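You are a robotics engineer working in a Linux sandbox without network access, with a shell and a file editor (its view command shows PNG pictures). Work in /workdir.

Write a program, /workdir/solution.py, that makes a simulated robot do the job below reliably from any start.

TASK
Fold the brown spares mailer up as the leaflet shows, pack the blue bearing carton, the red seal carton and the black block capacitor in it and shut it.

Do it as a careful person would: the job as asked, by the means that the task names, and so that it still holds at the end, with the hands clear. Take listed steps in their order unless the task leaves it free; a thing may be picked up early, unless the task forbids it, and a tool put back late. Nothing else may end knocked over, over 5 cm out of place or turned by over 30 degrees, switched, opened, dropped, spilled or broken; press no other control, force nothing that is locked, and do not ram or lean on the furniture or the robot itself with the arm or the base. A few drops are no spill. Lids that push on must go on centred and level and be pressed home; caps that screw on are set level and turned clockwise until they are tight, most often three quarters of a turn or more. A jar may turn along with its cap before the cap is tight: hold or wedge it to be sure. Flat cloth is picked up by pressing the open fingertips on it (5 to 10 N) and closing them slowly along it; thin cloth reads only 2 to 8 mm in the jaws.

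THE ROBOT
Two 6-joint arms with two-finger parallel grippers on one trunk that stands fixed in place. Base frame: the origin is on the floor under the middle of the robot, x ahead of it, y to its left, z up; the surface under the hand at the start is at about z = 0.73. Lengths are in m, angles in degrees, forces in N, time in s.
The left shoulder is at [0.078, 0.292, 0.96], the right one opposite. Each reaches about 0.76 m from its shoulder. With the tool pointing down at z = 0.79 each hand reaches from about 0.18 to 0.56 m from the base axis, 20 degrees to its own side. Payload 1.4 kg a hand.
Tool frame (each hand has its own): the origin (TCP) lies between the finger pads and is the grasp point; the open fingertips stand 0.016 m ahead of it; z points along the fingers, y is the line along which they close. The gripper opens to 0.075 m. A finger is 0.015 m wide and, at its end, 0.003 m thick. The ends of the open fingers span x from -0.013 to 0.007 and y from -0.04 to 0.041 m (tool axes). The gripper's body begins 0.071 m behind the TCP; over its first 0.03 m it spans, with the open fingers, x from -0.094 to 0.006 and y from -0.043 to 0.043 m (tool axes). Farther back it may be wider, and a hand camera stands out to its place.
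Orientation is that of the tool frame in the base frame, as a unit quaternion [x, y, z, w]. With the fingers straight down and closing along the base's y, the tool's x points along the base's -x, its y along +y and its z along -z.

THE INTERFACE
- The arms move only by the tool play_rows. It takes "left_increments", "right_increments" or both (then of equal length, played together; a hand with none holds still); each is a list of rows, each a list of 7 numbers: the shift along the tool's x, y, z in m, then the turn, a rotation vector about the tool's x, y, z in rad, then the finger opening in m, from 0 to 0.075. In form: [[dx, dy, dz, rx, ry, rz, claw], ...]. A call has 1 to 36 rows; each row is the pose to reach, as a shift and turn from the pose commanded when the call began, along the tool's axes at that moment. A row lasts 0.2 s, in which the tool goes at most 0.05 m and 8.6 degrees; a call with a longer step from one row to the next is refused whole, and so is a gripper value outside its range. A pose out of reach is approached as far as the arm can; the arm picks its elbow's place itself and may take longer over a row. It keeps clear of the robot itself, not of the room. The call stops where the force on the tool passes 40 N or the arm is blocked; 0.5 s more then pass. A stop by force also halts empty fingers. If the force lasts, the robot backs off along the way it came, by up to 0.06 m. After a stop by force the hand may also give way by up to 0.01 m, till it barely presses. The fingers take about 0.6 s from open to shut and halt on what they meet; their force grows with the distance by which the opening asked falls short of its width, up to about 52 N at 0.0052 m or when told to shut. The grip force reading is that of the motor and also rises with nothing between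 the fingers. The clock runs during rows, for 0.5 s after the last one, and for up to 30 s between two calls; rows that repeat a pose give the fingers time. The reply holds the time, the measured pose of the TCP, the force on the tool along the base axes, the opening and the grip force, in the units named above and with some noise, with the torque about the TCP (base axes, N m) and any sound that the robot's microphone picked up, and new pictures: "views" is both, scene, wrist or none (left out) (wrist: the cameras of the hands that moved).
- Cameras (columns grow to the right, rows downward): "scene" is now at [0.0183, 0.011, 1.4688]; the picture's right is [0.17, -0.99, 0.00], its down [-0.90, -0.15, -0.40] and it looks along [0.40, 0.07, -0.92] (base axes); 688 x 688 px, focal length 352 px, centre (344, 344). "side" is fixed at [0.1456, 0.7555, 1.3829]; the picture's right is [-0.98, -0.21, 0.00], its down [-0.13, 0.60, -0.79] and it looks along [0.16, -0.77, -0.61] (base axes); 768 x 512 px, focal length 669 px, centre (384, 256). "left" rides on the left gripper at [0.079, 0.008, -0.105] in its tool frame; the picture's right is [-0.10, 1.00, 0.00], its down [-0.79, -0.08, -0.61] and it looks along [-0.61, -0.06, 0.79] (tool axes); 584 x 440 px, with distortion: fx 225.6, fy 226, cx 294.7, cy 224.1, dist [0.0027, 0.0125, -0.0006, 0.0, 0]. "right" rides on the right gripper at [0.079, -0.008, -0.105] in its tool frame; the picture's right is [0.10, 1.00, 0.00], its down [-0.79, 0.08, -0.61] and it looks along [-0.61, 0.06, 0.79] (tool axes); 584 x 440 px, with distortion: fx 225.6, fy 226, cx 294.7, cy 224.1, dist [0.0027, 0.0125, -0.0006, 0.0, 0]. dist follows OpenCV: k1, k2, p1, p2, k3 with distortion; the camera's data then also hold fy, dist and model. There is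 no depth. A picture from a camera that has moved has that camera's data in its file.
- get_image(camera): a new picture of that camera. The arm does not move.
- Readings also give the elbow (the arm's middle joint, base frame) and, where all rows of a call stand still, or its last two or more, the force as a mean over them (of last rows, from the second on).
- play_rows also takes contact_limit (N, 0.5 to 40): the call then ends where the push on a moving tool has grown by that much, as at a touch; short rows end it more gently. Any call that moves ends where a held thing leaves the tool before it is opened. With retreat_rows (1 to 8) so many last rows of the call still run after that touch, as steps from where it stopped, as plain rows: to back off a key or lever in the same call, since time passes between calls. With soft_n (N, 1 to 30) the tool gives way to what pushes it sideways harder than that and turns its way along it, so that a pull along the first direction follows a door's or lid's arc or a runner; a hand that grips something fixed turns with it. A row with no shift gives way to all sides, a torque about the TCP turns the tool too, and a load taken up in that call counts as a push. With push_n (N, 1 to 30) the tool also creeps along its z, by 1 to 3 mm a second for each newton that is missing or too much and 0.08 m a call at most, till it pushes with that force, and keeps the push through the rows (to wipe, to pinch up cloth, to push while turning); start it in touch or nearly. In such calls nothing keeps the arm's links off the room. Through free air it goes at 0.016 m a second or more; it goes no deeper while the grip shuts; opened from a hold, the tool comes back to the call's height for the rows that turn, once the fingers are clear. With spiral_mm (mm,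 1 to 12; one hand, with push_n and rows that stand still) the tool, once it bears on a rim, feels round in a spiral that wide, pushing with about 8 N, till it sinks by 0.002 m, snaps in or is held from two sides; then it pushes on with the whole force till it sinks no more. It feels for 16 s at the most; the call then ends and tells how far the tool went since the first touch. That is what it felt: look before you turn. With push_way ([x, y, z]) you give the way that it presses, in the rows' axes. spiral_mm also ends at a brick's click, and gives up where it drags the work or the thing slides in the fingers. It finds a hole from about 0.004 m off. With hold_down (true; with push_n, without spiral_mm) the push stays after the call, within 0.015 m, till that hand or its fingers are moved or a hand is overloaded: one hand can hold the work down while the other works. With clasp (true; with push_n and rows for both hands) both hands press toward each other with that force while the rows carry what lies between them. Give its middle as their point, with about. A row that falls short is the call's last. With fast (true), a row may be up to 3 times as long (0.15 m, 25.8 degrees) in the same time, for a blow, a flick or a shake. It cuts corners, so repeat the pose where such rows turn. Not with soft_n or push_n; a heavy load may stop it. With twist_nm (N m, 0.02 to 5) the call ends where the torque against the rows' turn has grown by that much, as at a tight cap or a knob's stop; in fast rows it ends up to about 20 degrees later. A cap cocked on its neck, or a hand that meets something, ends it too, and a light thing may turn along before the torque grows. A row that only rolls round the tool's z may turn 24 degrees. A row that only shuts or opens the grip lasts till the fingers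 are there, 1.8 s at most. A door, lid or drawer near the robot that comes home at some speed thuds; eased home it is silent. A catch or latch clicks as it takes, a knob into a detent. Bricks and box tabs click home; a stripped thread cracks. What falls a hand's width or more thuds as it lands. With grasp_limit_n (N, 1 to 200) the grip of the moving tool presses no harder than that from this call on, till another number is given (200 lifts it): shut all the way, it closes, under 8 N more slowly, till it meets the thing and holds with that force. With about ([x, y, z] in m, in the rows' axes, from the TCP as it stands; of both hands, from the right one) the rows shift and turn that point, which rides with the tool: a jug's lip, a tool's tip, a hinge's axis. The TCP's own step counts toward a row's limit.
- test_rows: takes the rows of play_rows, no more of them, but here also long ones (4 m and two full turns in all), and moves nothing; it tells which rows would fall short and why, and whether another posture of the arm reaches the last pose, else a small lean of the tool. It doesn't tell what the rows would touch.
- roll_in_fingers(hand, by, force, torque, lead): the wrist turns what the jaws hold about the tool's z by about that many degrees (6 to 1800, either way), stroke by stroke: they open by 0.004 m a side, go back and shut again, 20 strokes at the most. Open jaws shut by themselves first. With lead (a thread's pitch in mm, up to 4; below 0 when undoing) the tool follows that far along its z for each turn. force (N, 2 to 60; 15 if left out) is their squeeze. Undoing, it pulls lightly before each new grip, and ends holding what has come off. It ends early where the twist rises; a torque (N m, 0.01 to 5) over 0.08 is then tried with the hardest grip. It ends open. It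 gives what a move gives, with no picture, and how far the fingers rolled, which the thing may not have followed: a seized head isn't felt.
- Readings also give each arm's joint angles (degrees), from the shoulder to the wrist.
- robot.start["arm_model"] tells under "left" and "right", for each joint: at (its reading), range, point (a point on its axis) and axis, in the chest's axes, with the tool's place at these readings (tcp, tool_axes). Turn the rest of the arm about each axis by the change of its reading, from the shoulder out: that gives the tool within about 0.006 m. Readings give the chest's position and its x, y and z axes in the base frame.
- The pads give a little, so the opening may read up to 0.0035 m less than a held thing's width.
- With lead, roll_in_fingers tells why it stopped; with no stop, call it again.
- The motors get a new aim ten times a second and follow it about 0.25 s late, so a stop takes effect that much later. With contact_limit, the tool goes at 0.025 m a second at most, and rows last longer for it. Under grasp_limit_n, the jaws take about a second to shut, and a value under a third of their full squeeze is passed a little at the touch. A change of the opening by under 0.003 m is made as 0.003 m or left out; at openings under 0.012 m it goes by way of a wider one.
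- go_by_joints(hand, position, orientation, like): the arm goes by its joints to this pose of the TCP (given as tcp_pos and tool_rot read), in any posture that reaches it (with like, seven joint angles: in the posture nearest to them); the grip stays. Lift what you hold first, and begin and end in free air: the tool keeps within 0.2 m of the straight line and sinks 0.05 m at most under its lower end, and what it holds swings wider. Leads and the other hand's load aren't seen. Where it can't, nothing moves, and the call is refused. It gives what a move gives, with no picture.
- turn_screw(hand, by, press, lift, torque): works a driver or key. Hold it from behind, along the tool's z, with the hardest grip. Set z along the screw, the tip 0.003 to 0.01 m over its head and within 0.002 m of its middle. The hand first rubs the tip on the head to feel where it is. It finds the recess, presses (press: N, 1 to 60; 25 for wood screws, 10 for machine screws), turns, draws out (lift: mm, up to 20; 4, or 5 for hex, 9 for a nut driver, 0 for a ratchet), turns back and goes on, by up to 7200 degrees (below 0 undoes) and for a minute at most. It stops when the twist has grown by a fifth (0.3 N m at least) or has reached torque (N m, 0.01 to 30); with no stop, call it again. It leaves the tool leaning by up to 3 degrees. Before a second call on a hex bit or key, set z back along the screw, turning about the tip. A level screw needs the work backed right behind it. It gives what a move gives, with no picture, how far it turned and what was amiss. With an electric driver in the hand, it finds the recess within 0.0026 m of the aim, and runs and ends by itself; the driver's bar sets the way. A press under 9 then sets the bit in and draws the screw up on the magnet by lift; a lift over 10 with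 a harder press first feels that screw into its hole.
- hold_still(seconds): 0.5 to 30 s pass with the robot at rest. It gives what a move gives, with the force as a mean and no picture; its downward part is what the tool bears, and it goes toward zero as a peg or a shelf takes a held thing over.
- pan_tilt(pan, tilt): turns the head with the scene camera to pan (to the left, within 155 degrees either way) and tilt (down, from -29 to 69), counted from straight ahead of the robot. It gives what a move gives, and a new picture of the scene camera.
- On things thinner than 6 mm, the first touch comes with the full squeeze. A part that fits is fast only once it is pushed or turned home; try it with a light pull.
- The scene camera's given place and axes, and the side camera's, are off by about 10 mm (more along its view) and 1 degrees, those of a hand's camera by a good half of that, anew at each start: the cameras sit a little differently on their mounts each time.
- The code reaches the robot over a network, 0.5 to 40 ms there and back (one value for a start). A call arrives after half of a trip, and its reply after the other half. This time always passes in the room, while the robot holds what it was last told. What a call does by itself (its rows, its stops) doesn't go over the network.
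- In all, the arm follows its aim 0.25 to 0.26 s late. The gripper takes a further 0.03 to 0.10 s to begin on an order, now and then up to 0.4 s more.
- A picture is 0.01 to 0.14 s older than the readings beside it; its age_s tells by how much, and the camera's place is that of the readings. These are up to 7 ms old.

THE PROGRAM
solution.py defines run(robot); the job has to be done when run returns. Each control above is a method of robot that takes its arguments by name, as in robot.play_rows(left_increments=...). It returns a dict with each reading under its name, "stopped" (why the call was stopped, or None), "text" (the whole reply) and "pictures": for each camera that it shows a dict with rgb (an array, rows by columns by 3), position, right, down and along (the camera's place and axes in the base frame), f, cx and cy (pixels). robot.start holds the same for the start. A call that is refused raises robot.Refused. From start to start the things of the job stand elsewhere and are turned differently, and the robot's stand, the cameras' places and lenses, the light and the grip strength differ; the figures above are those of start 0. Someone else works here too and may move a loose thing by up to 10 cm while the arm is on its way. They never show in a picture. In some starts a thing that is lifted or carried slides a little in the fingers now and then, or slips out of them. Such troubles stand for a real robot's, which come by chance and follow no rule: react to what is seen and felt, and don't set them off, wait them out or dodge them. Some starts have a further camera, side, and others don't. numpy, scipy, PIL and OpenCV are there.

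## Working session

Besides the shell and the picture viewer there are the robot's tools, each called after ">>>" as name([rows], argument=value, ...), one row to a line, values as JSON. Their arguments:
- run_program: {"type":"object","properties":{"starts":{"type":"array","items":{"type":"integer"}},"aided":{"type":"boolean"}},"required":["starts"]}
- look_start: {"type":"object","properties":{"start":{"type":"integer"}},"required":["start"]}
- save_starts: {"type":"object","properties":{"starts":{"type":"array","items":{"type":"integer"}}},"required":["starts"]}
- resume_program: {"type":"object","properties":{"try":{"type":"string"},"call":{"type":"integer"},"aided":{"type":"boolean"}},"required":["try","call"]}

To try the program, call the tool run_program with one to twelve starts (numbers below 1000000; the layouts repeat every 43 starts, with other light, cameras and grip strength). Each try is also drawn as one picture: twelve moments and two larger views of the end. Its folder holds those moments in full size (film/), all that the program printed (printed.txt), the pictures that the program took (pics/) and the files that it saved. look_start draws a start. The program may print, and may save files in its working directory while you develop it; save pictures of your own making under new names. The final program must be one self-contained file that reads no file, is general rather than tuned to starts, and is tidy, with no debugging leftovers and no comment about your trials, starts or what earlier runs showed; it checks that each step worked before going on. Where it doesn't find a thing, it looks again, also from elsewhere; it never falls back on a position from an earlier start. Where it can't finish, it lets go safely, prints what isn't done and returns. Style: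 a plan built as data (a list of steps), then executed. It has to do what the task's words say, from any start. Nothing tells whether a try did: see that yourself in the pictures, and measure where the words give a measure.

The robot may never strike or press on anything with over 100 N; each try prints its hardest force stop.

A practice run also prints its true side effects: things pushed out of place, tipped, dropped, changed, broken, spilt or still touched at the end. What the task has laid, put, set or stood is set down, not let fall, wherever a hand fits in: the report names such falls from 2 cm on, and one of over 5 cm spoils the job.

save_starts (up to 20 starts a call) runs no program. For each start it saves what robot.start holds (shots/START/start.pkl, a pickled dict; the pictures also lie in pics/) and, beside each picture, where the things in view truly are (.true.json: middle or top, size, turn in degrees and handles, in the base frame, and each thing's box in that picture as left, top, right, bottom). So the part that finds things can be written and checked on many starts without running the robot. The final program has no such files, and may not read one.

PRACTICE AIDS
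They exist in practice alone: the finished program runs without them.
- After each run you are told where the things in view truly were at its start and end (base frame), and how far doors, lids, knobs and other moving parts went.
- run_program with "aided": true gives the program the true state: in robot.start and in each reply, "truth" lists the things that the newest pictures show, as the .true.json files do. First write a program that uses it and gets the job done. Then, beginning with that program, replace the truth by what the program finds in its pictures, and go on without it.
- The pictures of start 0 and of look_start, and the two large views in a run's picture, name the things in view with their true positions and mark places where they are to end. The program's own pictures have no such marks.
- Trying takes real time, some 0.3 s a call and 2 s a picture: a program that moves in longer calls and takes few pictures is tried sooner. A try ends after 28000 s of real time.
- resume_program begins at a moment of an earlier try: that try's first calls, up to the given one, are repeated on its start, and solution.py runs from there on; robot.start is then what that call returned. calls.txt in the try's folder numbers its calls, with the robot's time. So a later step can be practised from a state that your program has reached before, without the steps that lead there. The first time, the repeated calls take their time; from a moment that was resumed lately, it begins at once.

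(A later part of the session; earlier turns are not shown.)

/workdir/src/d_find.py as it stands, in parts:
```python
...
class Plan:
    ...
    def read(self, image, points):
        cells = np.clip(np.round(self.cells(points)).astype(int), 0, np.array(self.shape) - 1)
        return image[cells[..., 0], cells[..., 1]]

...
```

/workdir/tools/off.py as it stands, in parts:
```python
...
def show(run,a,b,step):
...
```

>>> run_program(starts=[29,31], aided=true)

```text
start 29: the program ran to its end; ended at 198 s after 134 calls; force stops 0; side effects: none; picture: runs/069_start29/film.png
truly, at the start (base frame, m): brown spares mailer middle [0.42, -0.002, 0.731], turned -89.0 degrees; blue bearing carton middle [0.528, 0.243, 0.738], turned 72.0 degrees; brown spares mailer inside top [0.424, -0.002, 0.733], turned -89.0 degrees; red seal carton middle [0.53, 0.33, 0.74], turned -118.0 degrees; black block capacitor middle [0.648, -0.285, 0.739], turned 131.0 degrees; brown spares mailer right front ear middle [0.341, -0.116, 0.731], turned to -0.0 degrees (shut 90.0, open 0.0); brown spares mailer right wall top middle [0.424, -0.161, 0.731], turned to -0.0 degrees (shut 90.0, open 0.0); brown spares mailer right outer wall middle [0.423, -0.127, 0.731], turned to -0.0 degrees (shut 90.0, open 0.0); brown spares mailer right inner wall middle [0.425, -0.195, 0.731], turned to -0.0 degrees (shut 90.0, open 0.0); brown spares mailer right back ear middle [0.504, -0.112, 0.731], turned to 0.0 degrees (shut 90.0, open 0.0); brown spares mailer front wall middle [0.337, -0.004, 0.731], turned to 0.0 degrees (shut 90.0, open 0.0); brown spares mailer back wall middle [0.503, 0.001, 0.731], turned to -0.0 degrees (shut 90.0, open 0.0); brown spares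 mailer right lid wing middle [0.587, -0.102, 0.731], turned to 0.0 degrees (shut 90.0, open 0.0); large former block middle [0.42, 0.49, 0.736], turned -8.0 degrees; brown spares mailer left front ear middle [0.335, 0.109, 0.731], turned to -0.0 degrees (shut 90.0, open 0.0); brown spares mailer lid middle [0.584, 0.003, 0.731], turned to -0.0 degrees (shut 90.0, open 0.0)
truly, at the end (base frame, m): brown spares mailer middle [0.377, -0.036, 0.732], turned -84.0 degrees; blue bearing carton middle [0.528, 0.243, 0.738], turned 72.0 degrees; brown spares mailer inside top [0.381, -0.035, 0.733], turned -84.0 degrees; red seal carton middle [0.53, 0.33, 0.74], turned -118.0 degrees; black block capacitor middle [0.588, -0.289, 0.739], turned -179.0 degrees; brown spares mailer right front ear middle [0.314, -0.156, 0.749], turned to -0.2 degrees (shut 90.0, open 0.0); brown spares mailer right inner wall middle [0.399, -0.228, 0.732], turned to -0.3 degrees (shut 90.0, open 0.0); brown spares mailer right wall top middle [0.395, -0.195, 0.732], turned to -0.2 degrees (shut 90.0, open 0.0); brown spares mailer left inner wall middle [0.355, 0.157, 0.732], turned to 0.3 degrees (shut 90.0, open 0.0); brown spares mailer right outer wall middle [0.391, -0.16, 0.732], turned to 0.3 degrees (shut 90.0, open 0.0); brown spares mailer left wall top middle [0.359, 0.123, 0.732], turned to 0.2 degrees (shut 90.0, open 0.0); brown spares mailer left front ear middle [0.289, 0.068, 0.749], turned to -0.0 degrees (shut 90.0, open 0.0); brown spares mailer front wall middle [0.3, -0.044, 0.749], turned to 35.2 degrees (shut 90.0, open 0.0); brown spares mailer left outer wall middle [0.363, 0.089, 0.732], turned to 0.0 degrees (shut 90.0, open 0.0); brown spares mailer right back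 ear middle [0.471, -0.138, 0.732], turned to 0.0 degrees (shut 90.0, open 0.0); brown spares mailer left back ear middle [0.445, 0.085, 0.732], turned to 0.9 degrees (shut 90.0, open 0.0)
truly, parts that move: brown spares mailer right front ear turns from 90 (shut) to 0 (open) degrees: -0 at the start, -0.2 to -0 on the way, -0.2 at the end; brown spares mailer right wall top turns from 90 (shut) to 0 (open) degrees: -0 at the start, -0.3 to -0 on the way, -0.2 at the end; brown spares mailer right outer wall turns from 90 (shut) to 0 (open) degrees: -0 at the start, -0 to 0.3 on the way, 0.3 at the end; brown spares mailer right inner wall turns from 90 (shut) to 0 (open) degrees: -0 at the start, -0.4 to -0 on the way, -0.3 at the end; brown spares mailer right back ear turns from 90 (shut) to 0 (open) degrees: 0 at the start, 0 to 0.1 on the way, 0 at the end; brown spares mailer front wall turns from 90 (shut) to 0 (open) degrees: 0 at the start, 0 to 67.7 on the way, 35.2 at the end; brown spares mailer back wall turns from 90 (shut) to 0 (open) degrees: -0 at the start, -0.1 to -0 on the way, 0 at the end; brown spares mailer right lid wing turns from 90 (shut) to 0 (open) degrees: 0 at the start, 0 to 0 on the way, 0 at the end
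6 [45] square the blank: 
   [70] gripped:  r68.3[1,0,13]
   [75] 9: front14  r65.7[1,-3,18]
   [79] gripped:  l64.7[1,1,10] r65.7[1,-2,18]
   [85] 28: front43  l58.1[0,-2,14]
   [89] gripped:  l58.1[-1,-1,14] r43.9[-1,1,9]
   [92] STOP stopped in row 4 (right hand): the held thing left the tool; the commanded pose is now the measured 
raise the front wall: stopped in row 4 (right hand): the held thing left the tool; the commanded pose is now the measured one
   [106] gripped:  r48.2[1,2,12]
raise the front wall: the fingers missed the front wall's edge
   [122] gripped: front41  r45.2[1,-1,16]
raise the front wall: the fingers missed the front wall's edge
7 [63] raise the front wall: 374,-43,-85/377,-36,-83 front36/35

start 31: the program ran to its end; ended at 367 s after 271 calls; force stops 0; side effects: pk mailer left front ear is still touched; pk mailer left back ear is still touched; pk mailer right side is still touched; pk mailer right inner is still touched; picture: runs/069_start31/film.png
truly, at the start (base frame, m): brown spares mailer middle [0.39, 0.012, 0.731], turned 73.0 degrees; blue bearing carton middle [0.295, 0.384, 0.738], turned 135.0 degrees; brown spares mailer inside top [0.386, 0.014, 0.733], turned 73.0 degrees; red seal carton middle [0.305, 0.294, 0.74], turned -173.0 degrees; black block capacitor middle [0.391, -0.312, 0.739], turned 51.0 degrees; brown spares mailer left back ear middle [0.279, -0.071, 0.731], turned to 0.0 degrees (shut 90.0, open 0.0); brown spares mailer left outer wall middle [0.353, -0.107, 0.731], turned to -0.0 degrees (shut 90.0, open 0.0); brown spares mailer left wall top middle [0.343, -0.14, 0.731], turned to -0.0 degrees (shut 90.0, open 0.0); brown spares mailer left inner wall middle [0.333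, -0.173, 0.731], turned to -0.0 degrees (shut 90.0, open 0.0); brown spares mailer left lid wing middle [0.202, -0.04, 0.731], turned to 0.0 degrees (shut 90.0, open 0.0); brown spares mailer left front ear middle [0.435, -0.119, 0.731], turned to -0.0 degrees (shut 90.0, open 0.0); brown spares mailer back wall middle [0.31, 0.037, 0.731], turned to -0.0 degrees (shut 90.0, open 0.0); brown spares mailer lid middle [0.233, 0.061, 0.731], turned to -0.0 degrees (shut 90.0, open 0.0); brown spares mailer front wall middle [0.469, -0.012, 0.731], turned to 0.0 degrees (shut 90.0, open 0.0); brown spares mailer right lid wing middle [0.264, 0.161, 0.731], turned to 0.0 degrees (shut 90.0, open 0.0); brown spares mailer right back ear middle [0.345, 0.144, 0.731], turned to 0.0 degrees (shut 90.0, open 0.0)
truly, at the end (base frame, m): brown spares mailer middle [0.378, 0.001, 0.731], turned -86.0 degrees; blue bearing carton middle [0.295, 0.384, 0.738], turned 135.0 degrees; brown spares mailer inside top [0.382, 0.002, 0.733], turned -86.0 degrees; red seal carton middle [0.461, 0.366, 0.74], turned -81.0 degrees; black block capacitor middle [0.501, -0.311, 0.739], turned -4.0 degrees; brown spares mailer right outer wall middle [0.384, -0.092, 0.763], turned to 90.0 degrees (shut 90.0, open 0.0); brown spares mailer right front ear middle [0.354, -0.091, 0.762], turned to 89.5 degrees (shut 90.0, open 0.0); brown spares mailer right inner wall middle [0.384, -0.085, 0.766], turned to 111.9 degrees (shut 90.0, open 0.0); brown spares mailer left front ear middle [0.341, 0.088, 0.762], turned to 93.0 degrees (shut 90.0, open 0.0); brown spares mailer left back ear middle [0.399, 0.092, 0.761], turned to 93.5 degrees (shut 90.0, open 0.0); brown spares mailer right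 wall top middle [0.384, -0.088, 0.796], turned to 68.2 degrees (shut 90.0, open 0.0); brown spares mailer left outer wall middle [0.369, 0.126, 0.732], turned to 0.7 degrees (shut 90.0, open 0.0); brown spares mailer left wall top middle [0.366, 0.161, 0.732], turned to 1.2 degrees (shut 90.0, open 0.0); brown spares mailer front wall middle [0.325, -0.003, 0.763], turned to 87.5 degrees (shut 90.0, open 0.0); brown spares mailer back wall middle [0.428, 0.005, 0.763], turned to 91.4 degrees (shut 90.0, open 0.0); brown spares mailer left inner wall middle [0.364, 0.195, 0.734], turned to 1.3 degrees (shut 90.0, open 0.0)
truly, parts that move: brown spares mailer left back ear turns from 90 (shut) to 0 (open) degrees: 0 at the start, -0.3 to 169.5 on the way, 93.5 at the end; brown spares mailer left outer wall turns from 90 (shut) to 0 (open) degrees: -0 at the start, -5 to 4.8 on the way, 0.7 at the end; brown spares mailer left wall top turns from 90 (shut) to 0 (open) degrees: -0 at the start, -0 to 2.2 on the way, 1.2 at the end; brown spares mailer left inner wall turns from 90 (shut) to 0 (open) degrees: -0 at the start, -0 to 1.9 on the way, 1.3 at the end; brown spares mailer left lid wing turns from 90 (shut) to 0 (open) degrees: 0 at the start, -0.8 to 0.3 on the way, -0.8 at the end; brown spares mailer left front ear turns from 90 (shut) to 0 (open) degrees: -0 at the start, -0 to 172 on the way, 93 at the end; brown spares mailer back wall turns from 90 (shut) to 0 (open) degrees: -0 at the start, -0 to 138.8 on the way, 91.4 at the end; brown spares mailer lid turns from 90 (shut) to 0 (open) degrees: -0 at the start, -7.9 to 2.4 on the way, -1.3 at the end
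6 [54] square the blank: 
   [123] gripped:  r67.3[3,0,26]
   [128] 9: front13  r66.5[1,-3,24]
   [132] gripped:  l66.1[-1,1,14] r66.5[2,-3,23]
   [138] 28: front39  l58.1[0,-2,11]
   [142] gripped:  l58.1[0,-3,12] r55.1[1,0,16]
7 [116] raise the front wall: 359,-1,-87/351,-5,-87 front2/0 feL7/0
8 [146] hold the front wall: 358,-3,-86/351,-3,-86 front90/89
9 [155] raise the back wall: 380,-7,-90/373,-7,-91 back59/61 lid-1/0
10 [174] fold the right back ear: 380,-5,-91/373,-7,-91 back49/49 beR89
11 [180] fold the right front ear: 378,-4,-89/373,-7,-91 back49/49 feR96/88
12 [186] change hands: 380,-3,-90/374,-6,-90 front90/88 beR92/86
13 [195] fold the left back ear: 380,-4,-90/374,-6,-90 back50/49 beL87
14 [202] fold the left front ear: 380,-3,-90/374,-6,-89 back51/49 feL95/88 beL90/85
   [212] erect: back92 beL92  l2.3[1,2,7] r2.3[2,-1,22]
   [217] light: back68 beL88  l2.7[1,1,1] r2.3[1,0,21]
   [221] hard: feL91  l1.9[0,-2,3] r2.3[0,0,20]
join the left ears: the back wall did not come upright
   [232] erect: back89 feL87 beL93 t1 l2.3[0,2,12] r2.3[0,-1,21]
   [237] light: back69 beL88  l2.3[0,-2,2] r2.3[1,-1,21]
   [241] hard: back92 feL91 beL91  l2.3[-1,-2,5] r2.3[2,-2,21]
15 [208] join the left ears: 377,-3,-89/373,-5,-89 back92/92
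   [250] pushed: lid-8 wR-34  l2.3[-1,-1,10]
   [257] under: oL5 t11 l2.3[0,0,-1]
   [260] raised: oL1 beR89 oR87 tR6 iR5  l2.3[-1,-2,10]
   [262] over: oR90 tR67 iR85  l2.3[-3,-4,15]
   [264] pinched: iR112  l2.3[0,-3,12] r8.4[-3,-1,0]
   [268] pressed:  l2.3[-1,-1,11] r8.4[0,-3,13]
FAILED at 16 roll the right side wall [268]: Failed('the tabs did not click')
   383,-2,-88/378,1,-86 lid-1 wR-14 tR90/68 iR90/112
```

```bash
cd /workdir; python - <<'P'
exec(open('/workdir/tools/off.py').read())
show('069_start31',214,222,15); print(); show('069_start31',234,241,15); print(); show('069_start31',259,268,16)
P
grep -n "def roll" dev/st.py; sed -n 154,166p dev/st.py | cut -c1-330; grep -l "click" runs/0*/printed.txt | tr '\n' ' '; grep -B4 -A2 -h click runs/04[0-9]*/printed.txt | cut -c1-200 | tail -24
```

```text
214 l[-92,18,28] o33.1 g0 F[0,-1,0] 
215 l[-91,18,28] o14.1 g0 F[0,-1,0] 
216 l[-90,19,28] o2.7 g8 F[1,1,1] 
218 l[-89,1,6] o3.0 g4 F[0,3,6] 
219 l[-89,1,6] o2.3 g50 F[3,2,8] 
220 l[-88,5,8] o1.9 g50 F[0,-2,3] 

234 l[-92,13,28] o33.1 g0 F[0,0,0] 
235 l[-91,13,28] o14.1 g0 F[-1,1,0] 
236 l[-90,14,28] o2.3 g25 F[0,-2,2] 
238 l[-89,-3,6] o3.0 g6 F[1,3,8] 
239 l[-88,-3,6] o2.3 g50 F[1,2,13] 
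240 l[-88,-1,8] o2.3 g50 F[-1,-2,5] 

259 r[128,12,81] o74.5 g0 F[1,1,0] 
261 r[86,9,17] o74.5 g0 F[0,1,1] 
263 r[86,7,15] o8.4 g49 F[-3,-1,0] 
265 r[85,7,15] o9.1 g11 F[-1,0,0] 
266 r[86,7,12] o9.1 g8 F[0,-1,10] 
267 r[86,7,12] o8.4 g50 F[0,-3,13] 
59:    def roll(s,g,beta=25,y=-8):
105:    def roll2(s,g,beta=25,y=-4):
    def grip_for(s,h,c,yaw,square):
        best=None
        for t in (0,10,20,30,38,45):
            for k in range(0,360,90 if square else 180):
                for dy in ((0,) if t<20 else (0,-15,15,-30,30,-45,45)):
                    R=rz(yaw+k+dy)@ry(-t)@DOWN; T=tip_pose(R,[c[0],c[1],.7335+.007*sind(t)+0]); ok=1e9
                    for up in (0,.05):
                        q,L=ik(h,pose(p=(0,0,up))@T); m=np.minimum(q-LO,HI-q); m[2]=99; ok=min(ok,m.min(),(.514-L)*1e3)
                    cost=t+abs(dy)+abs(q[5])*.05
                    if ok>5 and (best is None or cost<best[0]): best=(cost,T,t,dy)
        return best
    def pick(s,h,name):
        it=s.b.truth[name]; _,T,t,dy=s.grip_for(h,it['centre'],it['yaw'],'carton' in name); print('pick',name,t,dy,ik(h,T)[0].round())
runs/032_start29/printed.txt runs/044_start29/printed.txt runs/045_start29/printed.txt runs/046_start29/printed.txt runs/048_start29/printed.txt runs/054_start29/printed.txt runs/068_start29/printed.txt runs/069_start31/printed.txt 194 light f=89 efl=91 ebl=91 efr=90 ebr=90 or=90 tr=70 ir=110 | 0.382 0.002 0.731 -94.0 0 | l[-92   4   6][-1 -3 12] r[85 -2 17][ 1 -2  3] 
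  >> heard click
  >> heard click
196 drag f=89 efl=91 ebl=91 efr=90 ebr=90 or=90 tr=80 ir=100 | 0.382 0.002 0.731 -94.0 0 | l[-92   4   6][-2 -2 10] r[86 -2 14][ 1 -2 12] 
198 hard f=89 efl=91 ebl=91 efr=90 ebr=90 or=90 tr=80 ir=100 | 0.382 0.002 0.731 -94.0 0 | l[-92   4   6][-2 -2  9] r[86 -2 14][ 3 -1 13] 
--
pick blue bearing carton 0 0 [  8.  71.  46.  63.  90. -10.]
0.0439 10.8
  >> the left forearm leant on something, up to 17 N 
  >> heard click
  >> the left forearm leant on something, up to 17 N 
  >> heard click
231 in efl=89 ebl=89 ol=90 tl=80 il=99 efr=89 or=90 tr=80 ir=99 f=89 b=84 lid=-18 | 0.38 0.002 0.738 -93.0 7 | l[-39  16  12][1 1 8] r[275 -97 199][ 1 -1  0] 
  >> the left forearm leant on something, up to 4 N 
--
  >> heard click
223 drag  | 0.38 0.003 0.731 -94.0 0 | l[-92  -4  12][-1 -1 12] r[86 -4 15][ 2 -2  7] 
229 turned  | 0.386 0.002 0.731 -59.0 0 | l[-289   40  199][1 1 0] r[ 171 -239  200][0 1 0] 
--
228 turned  | 0.386 0.0 0.732 -91.0 0 | l[-268 -119  198][-1  0  0] r[ 86 -18  42][ 1 -1  1] 
  >> heard click
232 tuck held  | 0.385 0.0 0.732 -91.0 0 | l[-41  51 191][1 0 0] r[ 86 -19  40][-2  0  4] 
234 tuck twisted lid=-8 tuck=86 | 0.387 -0.001 0.732 -92.0 0 | l[-40  54 165][-3 -3  2] r[ 86 -20  40][-1  2  4] 
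```

```bash
cd /workdir; sed -n 105,120p dev/st.py | cut -c1-330; grep -h -B7 -A3 click runs/032_start29/printed.txt | cut -c1-190 | head -30; grep -h "light\|drag\|pinched" runs/03[2-9]*/printed.txt | cut -c1-190 | tail -12
```

```text
    def roll2(s,g,beta=25,y=-4):
        h=HAND_OF[g]; o=HAND_OF[-g]; P=lambda x,z,l,w=0,b=0:s.T(h,(g*x,y,z),rx(b)@Rh(g,l),None,(0,w*g,16))
        B=s.B; G=s.b.meas(o); c=(B@[-g*.093,0,0,1])[:3]; Q=B[:3,:3]@ry(-g*12)@B[:3,:3].T
        s.b.move(**{o:pose(Q,c-Q@c+[0,0,.012])@G,h:[(P(280,120,52),0),P(260,14,52)]}); s.look('lifted'); s.B=B
        s.go(h,P(197,14,52)); s.look('under'); s.B=B
        s.b.move(**{o:load(o,G,(0,0,-10),TIPM),h:P(192,24,52)},v=.06); s.look('down')
        for x,z,l,op,b in((178,55,52,0,0),(155,82,48,.02,.3),(122,97,35,.05,.7),(88,94,22,.075,1),(68,74,10,.075,1),(58,50,0,.075,1),(54,28,0,.075,1),(52,14,0,.075,1)):
            s.go(h,(P(x,z,l,op*500+1.5,b*beta),op),v=.08); s.look(str((x,z)) if z<80 and x<100 else None)
        s.go(h,(None,0.),grasp_limit_n=200); print(s.b.r[h+'_opening']); s.look('pinched')
    def outer2(s,g,y=-4,a=82):
        h=HAND_OF[g]; o=HAND_OF[-g]; P=lambda x,z,l:s.T(h,(g*x,y,z),Rh(g,l))
        B=s.B; s.b.move(**{o:s.hold_pose(-g,a,0,10,tilt=12),h:[(P(280,120,52),0),P(260,14,52)]}); s.look('lifted'); s.B=B
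        s.go(h,P(197,14,52)); s.b.move(**{o:s.hold_pose(-g,a,14),h:P(192,24,52)},v=.06); s.look('down')
        for p in((178,55,52),(155,82,48),(125,100,45),(92,105,45),(68,102,45)): s.go(h,P(*p),v=.08); s.look(str(p) if p[0]<80 else None)
        s.b.move(**{o:s.hold_pose(-g,89,14),h:[P(150,100,45),P(230,110,45)]}); s.look('outer rest')
    def flap(s,g,x,z,l,w=0,b=0,y=-4): return s.T(HAND_OF[g],(g*x,y,z),rx(b)@Rh(g,l),None,(0,w*g,16))
131 p f=88 efl=-8 efr=89 or=89 tr=79 ir=90 | 0.427 0.0 0.732 -87.0 0 | l[-48 -54  31][0 0 3] r[84 -1 15][-2  0 -1] 
STOP stopped in row 1 (right hand): the held thing left the tool; the commanded pose is now the measured one []
0.018 0.0178 6.0
133 p f=88 efl=-8 efr=89 or=90 tr=75 ir=96 | 0.427 -0.001 0.732 -87.0 0 | l[-49 -53  32][-1 -1  3] r[83 -1 14][1 1 0] 
STOP stopped in row 1 (right hand): the held thing left the tool; the commanded pose is now the measured one []
0.012 0.0122 0.1
135 p f=88 efl=-8 efr=89 or=90 tr=80 ir=99 | 0.427 0.0 0.732 -87.0 0 | l[-48 -54  32][ 0 -1  2] r[85 -1 14][-1  2  0] 
  >> heard click
0 0.0083 53.7
  >> heard click
137 p f=88 efl=-8 efr=90 or=90 tr=81 ir=99 | 0.427 0.0 0.732 -87.0 0 | l[-48 -54  32][0 0 1] r[86 -1 14][ 1 -1  0] 
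139 open f=88 efl=-8 efr=89 or=90 tr=81 ir=98 | 0.427 0.0 0.732 -87.0 0 | l[-48 -54  32][ 0 -1  0] r[86 -2 13][0 1 0] 
141 away f=88 efl=-8 efr=89 or=90 tr=81 ir=98 | 0.427 0.0 0.731 -87.0 0 | l[-48 -54  32][-1  0  2] r[ 262 -169  200][0 1 0] 
210 pinched f=89 b=65 ebl=90 wl=17 ol=90 tl=57 efr=73 ebr=69 efl=90 il=122 | 0.384 -0.012 0.732 -95.0 0 | l[-90  -7  13][1 1 0] r[ 53 -55  30][ 3 -2 18] 
212 light f=89 b=65 efl=90 ebl=90 wl=17 ol=90 tl=58 il=121 efr=73 ebr=69 | 0.384 -0.012 0.732 -95.0 0 | l[-91  -6  13][ 0 -1  0] r[ 53 -55  30][ 3 -2 16] 
224 drag 8 f=89 b=66 efl=90 ebl=90 wl=17 ol=90 tl=60 il=120 efr=73 ebr=85 | 0.378 -0.013 0.731 -97.0 0 | l[-92  -7  11][-1 -2 18] r[86 46 40][3 4 7] 
226 drag 16 f=89 b=66 efl=90 ebl=90 wl=17 ol=90 tl=60 il=120 efr=73 ebr=85 | 0.378 -0.013 0.731 -97.0 0 | l[-93  -8  10][-1 -3 22] r[86 46 40][2 5 8] 
228 drag 24 f=89 b=66 efl=90 ebl=90 wl=17 ol=90 tl=60 il=120 efr=73 ebr=85 | 0.378 -0.013 0.731 -97.0 0 | l[-93 -10   6][ 0  0 21] r[86 46 40][ 2  3 10] 
192 light f=90 b=70 efl=89 efr=73 ebr=69 ebl=90 wl=17 | 0.383 -0.004 0.732 -93.0 0 | l[-92  14  25][-1  1  1] r[ 52 -54  30][ 4 -2 20] 
194 drag f=90 b=71 efl=95 efr=73 ebr=69 ebl=95 wl=17 | 0.384 -0.004 0.731 -93.0 0 | l[-89  14  22][-1 -8 17] r[ 52 -54  30][ 4  0 18] 
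196 drag f=90 b=90 efl=90 efr=73 ebr=69 ebl=91 wl=17 | 0.384 -0.004 0.731 -93.0 0 | l[-92   6   8][ 0 -1  6] r[ 51 -54  30][ 4 -1 19] 
198 drag f=90 b=93 efl=90 efr=73 ebr=69 ebl=90 wl=17 | 0.384 -0.004 0.731 -93.0 0 | l[-92   5   5][-1 -2 10] r[ 51 -54  30][ 4 -1 18] 
236 pinched f=87 b=92 efl=95 ebl=97 wl=17 efr=34 ebr=59 tr=162 ir=-56 | 0.403 0.01 0.731 -88.0 0 | l[-85   3   5][-4 -2 13] r[136  -6  20][ 8 -1 15] 
263 pinched f=31 b=71 efl=79 ebl=72 wl=17 efr=56 ebr=59 tr=148 ir=-44 | 0.406 0.019 0.732 -88.0 0 | l[-91  -4  13][0 0 0] r[142  -8  22][ 0  0 12] 
```

```bash
cd /workdir && ls && wc -l src/* && cat build.sh && cat dev/hook.py && cat tools/off.py
```

```text
build.sh
dev
pics
runs
shots
solution.py
src
start0
tools
  262 src/a_geom.py
   85 src/b_model.py
  191 src/c_vision.py
  162 src/d_find.py
  163 src/e_arms.py
  317 src/f_job.py
  352 src/g_fold.py
   52 src/h_plan.py
 1584 total
#!/bin/bash
# build.sh            -> final solution.py
# build.sh dev [file] -> solution.py with the dev hook and an optional settings file
cd /workdir
python - "$@" <<'P'
import sys,glob
s='\n\n'.join(open(f).read().rstrip()+'\n' for f in sorted(glob.glob('src/*.py')))
if len(sys.argv)>1:
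    s+=open('dev/hook.py').read()
    for a in sys.argv[2:]: s+='\n'+(open(a).read() if a.endswith('.py') else a)+'\n'
compile(s,'solution.py','exec'); open('solution.py','w').write(s)
P


# ======================================================== dev hook
import pickle, sys, time, io, traceback
np.set_printoptions(precision=1, suppress=True, linewidth=200, legacy="1.25")
_G = globals()
def _known():
    K = {id(v): ('g', k) for k, v in _G.items() if isinstance(v, (type, Part)) and getattr(v, '__module__', None) == Part.__module__}
    for i, s in enumerate(_SOLIDS): K[id(s)] = ('s', i)
    return K
_SOLIDS = [BEAM, LIMB, *PALM, *CAMERA_MOUNT, *WRIST, *FINGER[-1], *FINGER[1]]
def dump(obj, fn, robot=None):
    K = _known(); K[id(robot)] = ('r', 0) if robot is not None else None
    class P(pickle.Pickler):
        def persistent_id(s, o): return K.get(id(o))
    with open(fn, 'wb') as f: P(f).dump(obj)
def undump(fn, robot=None):
    class U(pickle.Unpickler):
        def persistent_load(s, p): return _G[p[1]] if p[0] == 'g' else _SOLIDS[p[1]] if p[0] == 's' else robot
    return U(open(fn, 'rb')).load()
_vi = View.__init__
def _vinit(s, pic): _vi(s, pic); s.raw = np.asarray(pic['rgb'], np.uint8)
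View.__init__ = _vinit
View.__getstate__ = lambda s: {k: v for k, v in s.__dict__.items() if k != 'rgb'}
def _vset(s, d): s.__dict__.update(d); s.rgb = cv2.GaussianBlur(s.raw.astype(np.float32), (0, 0), 0.6)
View.__setstate__ = _vset
def short(n):
    if isinstance(n, tuple): return ''.join(w[0] for w in n[0].split()) + 'LR'[n[1] > 0]
    return n
def tname(n):
    if isinstance(n, tuple): return HAND[n[1]] + ' ' + {'wing': 'lid wing', 'outer': 'outer wall', 'top': 'wall top', 'inner': 'inner wall'}.get(n[0], n[0])
    return {'front': 'front wall', 'back': 'back wall', 'tuck': 'tuck flap'}.get(n, n)
class Spy:
    def __init__(s, robot): s.r = robot; s.n = 0; s.truth = {}; s.fresh = {}; s.Refused = robot.Refused; s.start = robot.start; s.note(robot.start); s.log = []
    def note(s, r):
        if 'truth' in r and r.get('pictures'):
            for t in r['truth']:
                n = t['name'].replace('brown spares mailer', 'm'); s.truth[n] = t; s.fresh[n] = getattr(s, 'moves', 0)
    def __getattr__(s, name):
        if name in ('moves',): return 0
        f = getattr(s.r, name)
        def call(**kw):
            r = f(**kw); s.n += 1
            if name != 'get_image': s.moves += 1
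            s.note(r); s.log.append((s.n, name, kw, {k: v for k, v in r.items() if k not in ('pictures', 'text', 'truth')}))
            for k, v in r.items():
                if 'out of reach' in k: print(f'   [{s.n}] REACH', k[:5], str(v)[:110])
            if r.get('stopped'): print(f'   [{s.n}] STOP', r['stopped'][:100])
            if r.get('heard'): print(f'   [{s.n}] heard', r['heard'])
            return r
        return call
    def now(s): return {n: t for n, t in s.truth.items() if s.fresh[n] == s.moves}
def true_angles(job): T = job.arms.robot.now(); return {n: T['m ' + tname(n)]['now'] for n in PANELS if 'm ' + tname(n) in T}
def state(job):
    T = job.arms.robot.now(); A = true_angles(job); m = T.get('m')
    out = f'{job.frame[0,3]:.0f},{job.frame[1,3]:.0f},{yaw_of(job.frame):.0f}'
    if m: out += f'/{m["centre"][0]*1e3:.0f},{m["centre"][1]*1e3:.0f},{m["yaw"]:.0f}' + (f',t{m["tilt"]}' if m.get('tilt') else '')
    for n, a in job.angles.items():
        if n in getattr(job, 'creases', ()) or abs(a - A.get(n, a)) > 5: out += f' {short(n)}{a:.0f}' + (f'/{A[n]:.0f}' if n in A else '')
    return out
def peek(job, tag=''):
    job.arms.robot.get_image(camera='scene'); print('    ', tag, state(job))
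def _note(job, tag):
    if not NOTES(job.stepno): return
    spy = job.arms.robot; spy.get_image(camera='scene'); A = true_angles(job); m = spy.now().get('m', {}); old = getattr(job, '_old', {}); job._old = {**old, **A}
    hands = ' '.join(f'{HAND[g][0]}{job.arms.opening(g):.1f}' + str(np.round(job.frame[:3, :3].T @ job.arms.force(g)).astype(int).tolist()).replace(' ', '') for g in SIDES if norm(job.arms.force(g)) > 3 or 0.5 < job.arms.opening(g) < 70)
    print(f'   [{spy.n}] {tag}:', *(f'{short(n)}{a:.0f}' for n, a in A.items() if abs(a - old.get(n, 0)) > 3), f't{m["tilt"]}' if m.get('tilt') else '', hands)
Job.note = _note
NOTES = lambda i: True
_locate = Job.locate
def _spylocate(job, creases=(), *a, **k):
    job.creases = dict(creases); _locate(job, creases, *a, **k); job._old = {**getattr(job, '_old', {}), **true_angles(job)}; job.seen = state(job)
    if CHEAT:
        A = true_angles(job); m = job.arms.robot.now().get('m'); job.angles.update(A)
        if m and hasattr(job, 'gauge'):
            T = job.gauge @ on_bench(m['centre'][0] * 1e3, m['centre'][1] * 1e3, m['yaw']); d = apart(T, job.frame)
            if d[0] > 4 or d[1] > 2.5: print('   frame off', np.round(d, 1), '-> truth'); job.frame = T
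Job.locate = _spylocate
_flat = Bench.find_flat
def _spyflat(job):
    _flat(job); m = job.arms.robot.now().get('m')
    if m: job.gauge = job.frame @ inv(on_bench(m['centre'][0] * 1e3, m['centre'][1] * 1e3, m['yaw']))
    if NOTES(job.stepno): print('   flat', state(job))
Bench.find_flat = _spyflat
CHEAT = False
NOTES = lambda i: i == 7 or i > 14
_views = Bench.views
def _spyviews(job, *a, **k):
    V = _views(job, *a, **k); spy = job.arms.robot
    if KEEP and job.stepno >= KEEP[0]: dump(dict(views=V, frame=job.frame, angles=dict(job.angles), truth=spy.now(), step=job.stepname, creases=getattr(job, 'creases', {}), gauge=getattr(job, 'gauge', None), caller=sys._getframe(1).f_code.co_name), f'look_{spy.n:03d}.pkl')
    return V
Bench.views = _spyviews
RESUME = None; STOP = None; KEEP = (2,); EXTRA = None
def run(robot):
    spy = Spy(robot); first = 0
    if RESUME:
        job, spy.n = undump(f'/workdir/runs/{RESUME[0]}/state_{RESUME[1]:02d}.pkl', spy); first = RESUME[1]; job.arms.reply = robot.start
    else: job = Job(spy)
    for k, v in Job(spy).__dict__.items(): job.__dict__.setdefault(k, v)
    try:
        for i, (name, step, *arguments) in enumerate(PLAN):
            if i < first: continue
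            job.stepno, job.stepname = i, name
            rep = job.arms.reply; job.arms.reply = {k: v for k, v in rep.items() if k != 'pictures'}; dump((job, spy.n), f'state_{i:02d}.pkl', spy)
            if i == STOP: break
            n0 = spy.n; t0 = time.process_time()
            ok = perform(job, name, step, arguments) if 'perform' in _G else step(job, *arguments) or True
            if VERBOSE(i) and spy.n > n0 and i > 2 or not ok: print(f'{i} [{n0}] {name[:26]}: {job.__dict__.pop("seen", "")}')
            if not ok: _spyviews(job); break
        if EXTRA: EXTRA(job)
    except Exception as e:
        print(f'FAILED at {job.stepno} {job.stepname} [{spy.n}]:', repr(e)[:200]); traceback.print_exc(file=open('trace.txt', 'w'))
        if not isinstance(e, Failed): print(traceback.format_exc()[-500:])
        _spyviews(job); print('  ', state(job))
    dump((job, spy.n), 'state_end.pkl', spy); pickle.dump(spy.log, open('log.pkl', 'wb'))
VERBOSE = lambda i: i > 5

_perform = perform
def perform(job, name, step, arguments):
    global TRIES
    TRIES = 3 if RETRY(job.stepno) else 1
    if TRIES == 1:
        step(job, *arguments); return True
    return _perform(job, name, step, arguments)
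RETRY = lambda i: i < 8 or PLAN[i][0].startswith(('join', 'fold the right back', 'fold the left back', 'fold the right front', 'fold the left front', 'pack'))
import glob,sys,json,time
_src='\n\n'.join(open(f).read() for f in sorted(glob.glob('/workdir/src/*.py')))+open('/workdir/dev/hook.py').read()
exec(compile(_src,'src','exec'))
def overlay(v,fit=None,S=2,crop=None,k=0):
    im=cv2.resize(((v.rgb/255.)**.7*255).astype('uint8'),None,fx=S,fy=S,interpolation=cv2.INTER_CUBIC)
    if fit:
        o=fit.outlines[k]; w=fit.weights[sum(len(x.owner) for x in fit.outlines[:k]):]
        for p,k,c in zip(o.pixels,w,o.on_card): cv2.circle(im,tuple(int(x) for x in np.round(((p+.5)*S-.5)*8)),8,((0,255,255) if c else (0,255,0)) if k>.3 else (255,0,0),-1,shift=3)
    if crop: im=im[int(crop[1]*S):int(crop[3]*S),int(crop[0]*S):int(crop[2]*S)]
    return im
def save(ims,cols,fn='/tmp/a.png'):
    ims=list(ims); h=max(i.shape[0] for i in ims); w=max(i.shape[1] for i in ims); ims=[np.pad(i,((0,h-i.shape[0]),(0,w-i.shape[1]),(0,0))) for i in ims]; ims+=[ims[0]*0]*(-len(ims)%cols)
    cv2.imwrite(fn,np.vstack([np.hstack(ims[k:k+cols]) for k in range(0,len(ims),cols)])[...,::-1])
def job_of(run,step='end'): return undump(f'/workdir/runs/{run}/state_{step if step=="end" else "%02d"%step}.pkl')[0]
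def looks(run): return [(int(f[-7:-4]),undump(f)) for f in sorted(glob.glob(f'/workdir/runs/{run}/look_*.pkl'))]
def gaps(job,side,T,opening,angles,skip=(),lim=6):
    """near panels: signed gap of panel points to the arm's solids"""
    out={}
    for n,P in unfold(angles).items():
        if n in skip: continue
        p=PANELS[n]; xs=np.mgrid[p.outline[:,0].min():p.outline[:,0].max()+1:3,p.outline[:,1].min():p.outline[:,1].max()+1:3].reshape(2,-1).T
        xs=np.c_[xs,np.zeros(len(xs))]; xs=xs[(xs@p.solid.planes[:,:3].T+p.solid.planes[:,3]).max(1)<=0.01]; xs=np.vstack([xs,p.rim[:,0]])
        pts=apply(job.frame@P,xs); g=[s.gap(Q,pts)-1.5 for s,Q in arm_solids(side,T,opening)]
        if min(g)<lim: out[short(n)]=(round(min(g)),int(np.argmin(g)))
    return out
def logof(run): return pickle.load(open(f'/workdir/runs/{run}/log.pkl','rb'))
def dense(n,step=4):
    p=PANELS[n]; xs=np.mgrid[p.outline[:,0].min():p.outline[:,0].max()+1:step,p.outline[:,1].min():p.outline[:,1].max()+1:step].reshape(2,-1).T
    xs=np.c_[xs,np.zeros(len(xs))]; xs=xs[(xs@p.solid.planes[:,:3].T+p.solid.planes[:,3]).max(1)<=0.01]; return np.vstack([xs,p.rim[:,0]])
DENSE={n:dense(n,8) for n in PANELS}
def cloud(angles,names,frame=WORK): return np.vstack([apply(frame@P,DENSE[n]) for n,P in unfold(angles,names).items()])
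def clear(side,T,opening,pts,skip=()): return min(s.gap(Q,pts) for i,(s,Q) in enumerate(arm_solids(side,T,opening)[:12]) if i not in skip)-1.5
def floor_gap(side,T,opening,skip=(0,3)): return min(apply(Q,s.corners)[:,2].min() for i,(s,Q) in enumerate(arm_solids(side,T,opening)[:12]) if i not in skip)-BENCH
def show(run,a,b,step):
    j=job_of(run,step); F=j.frame
    for n,nm,kw,r in logof(run):
        if nm=='play_rows' and a<=n<=b:
            j.arms.reply=r; o=f'{n} '
            for g in SIDES:
                if HAND[g]+'_increments' in kw: o+=f"{HAND[g][0]}{np.round(apply(inv(F),apply(j.arms.tool(g),TIP))).astype(int).tolist()} o{j.arms.opening(g):.1f} g{j.arms.squeeze(g):.0f} F{np.round(F[:3,:3].T@j.arms.force(g)).astype(int).tolist()} "
            print(o.replace(', ',','))
```

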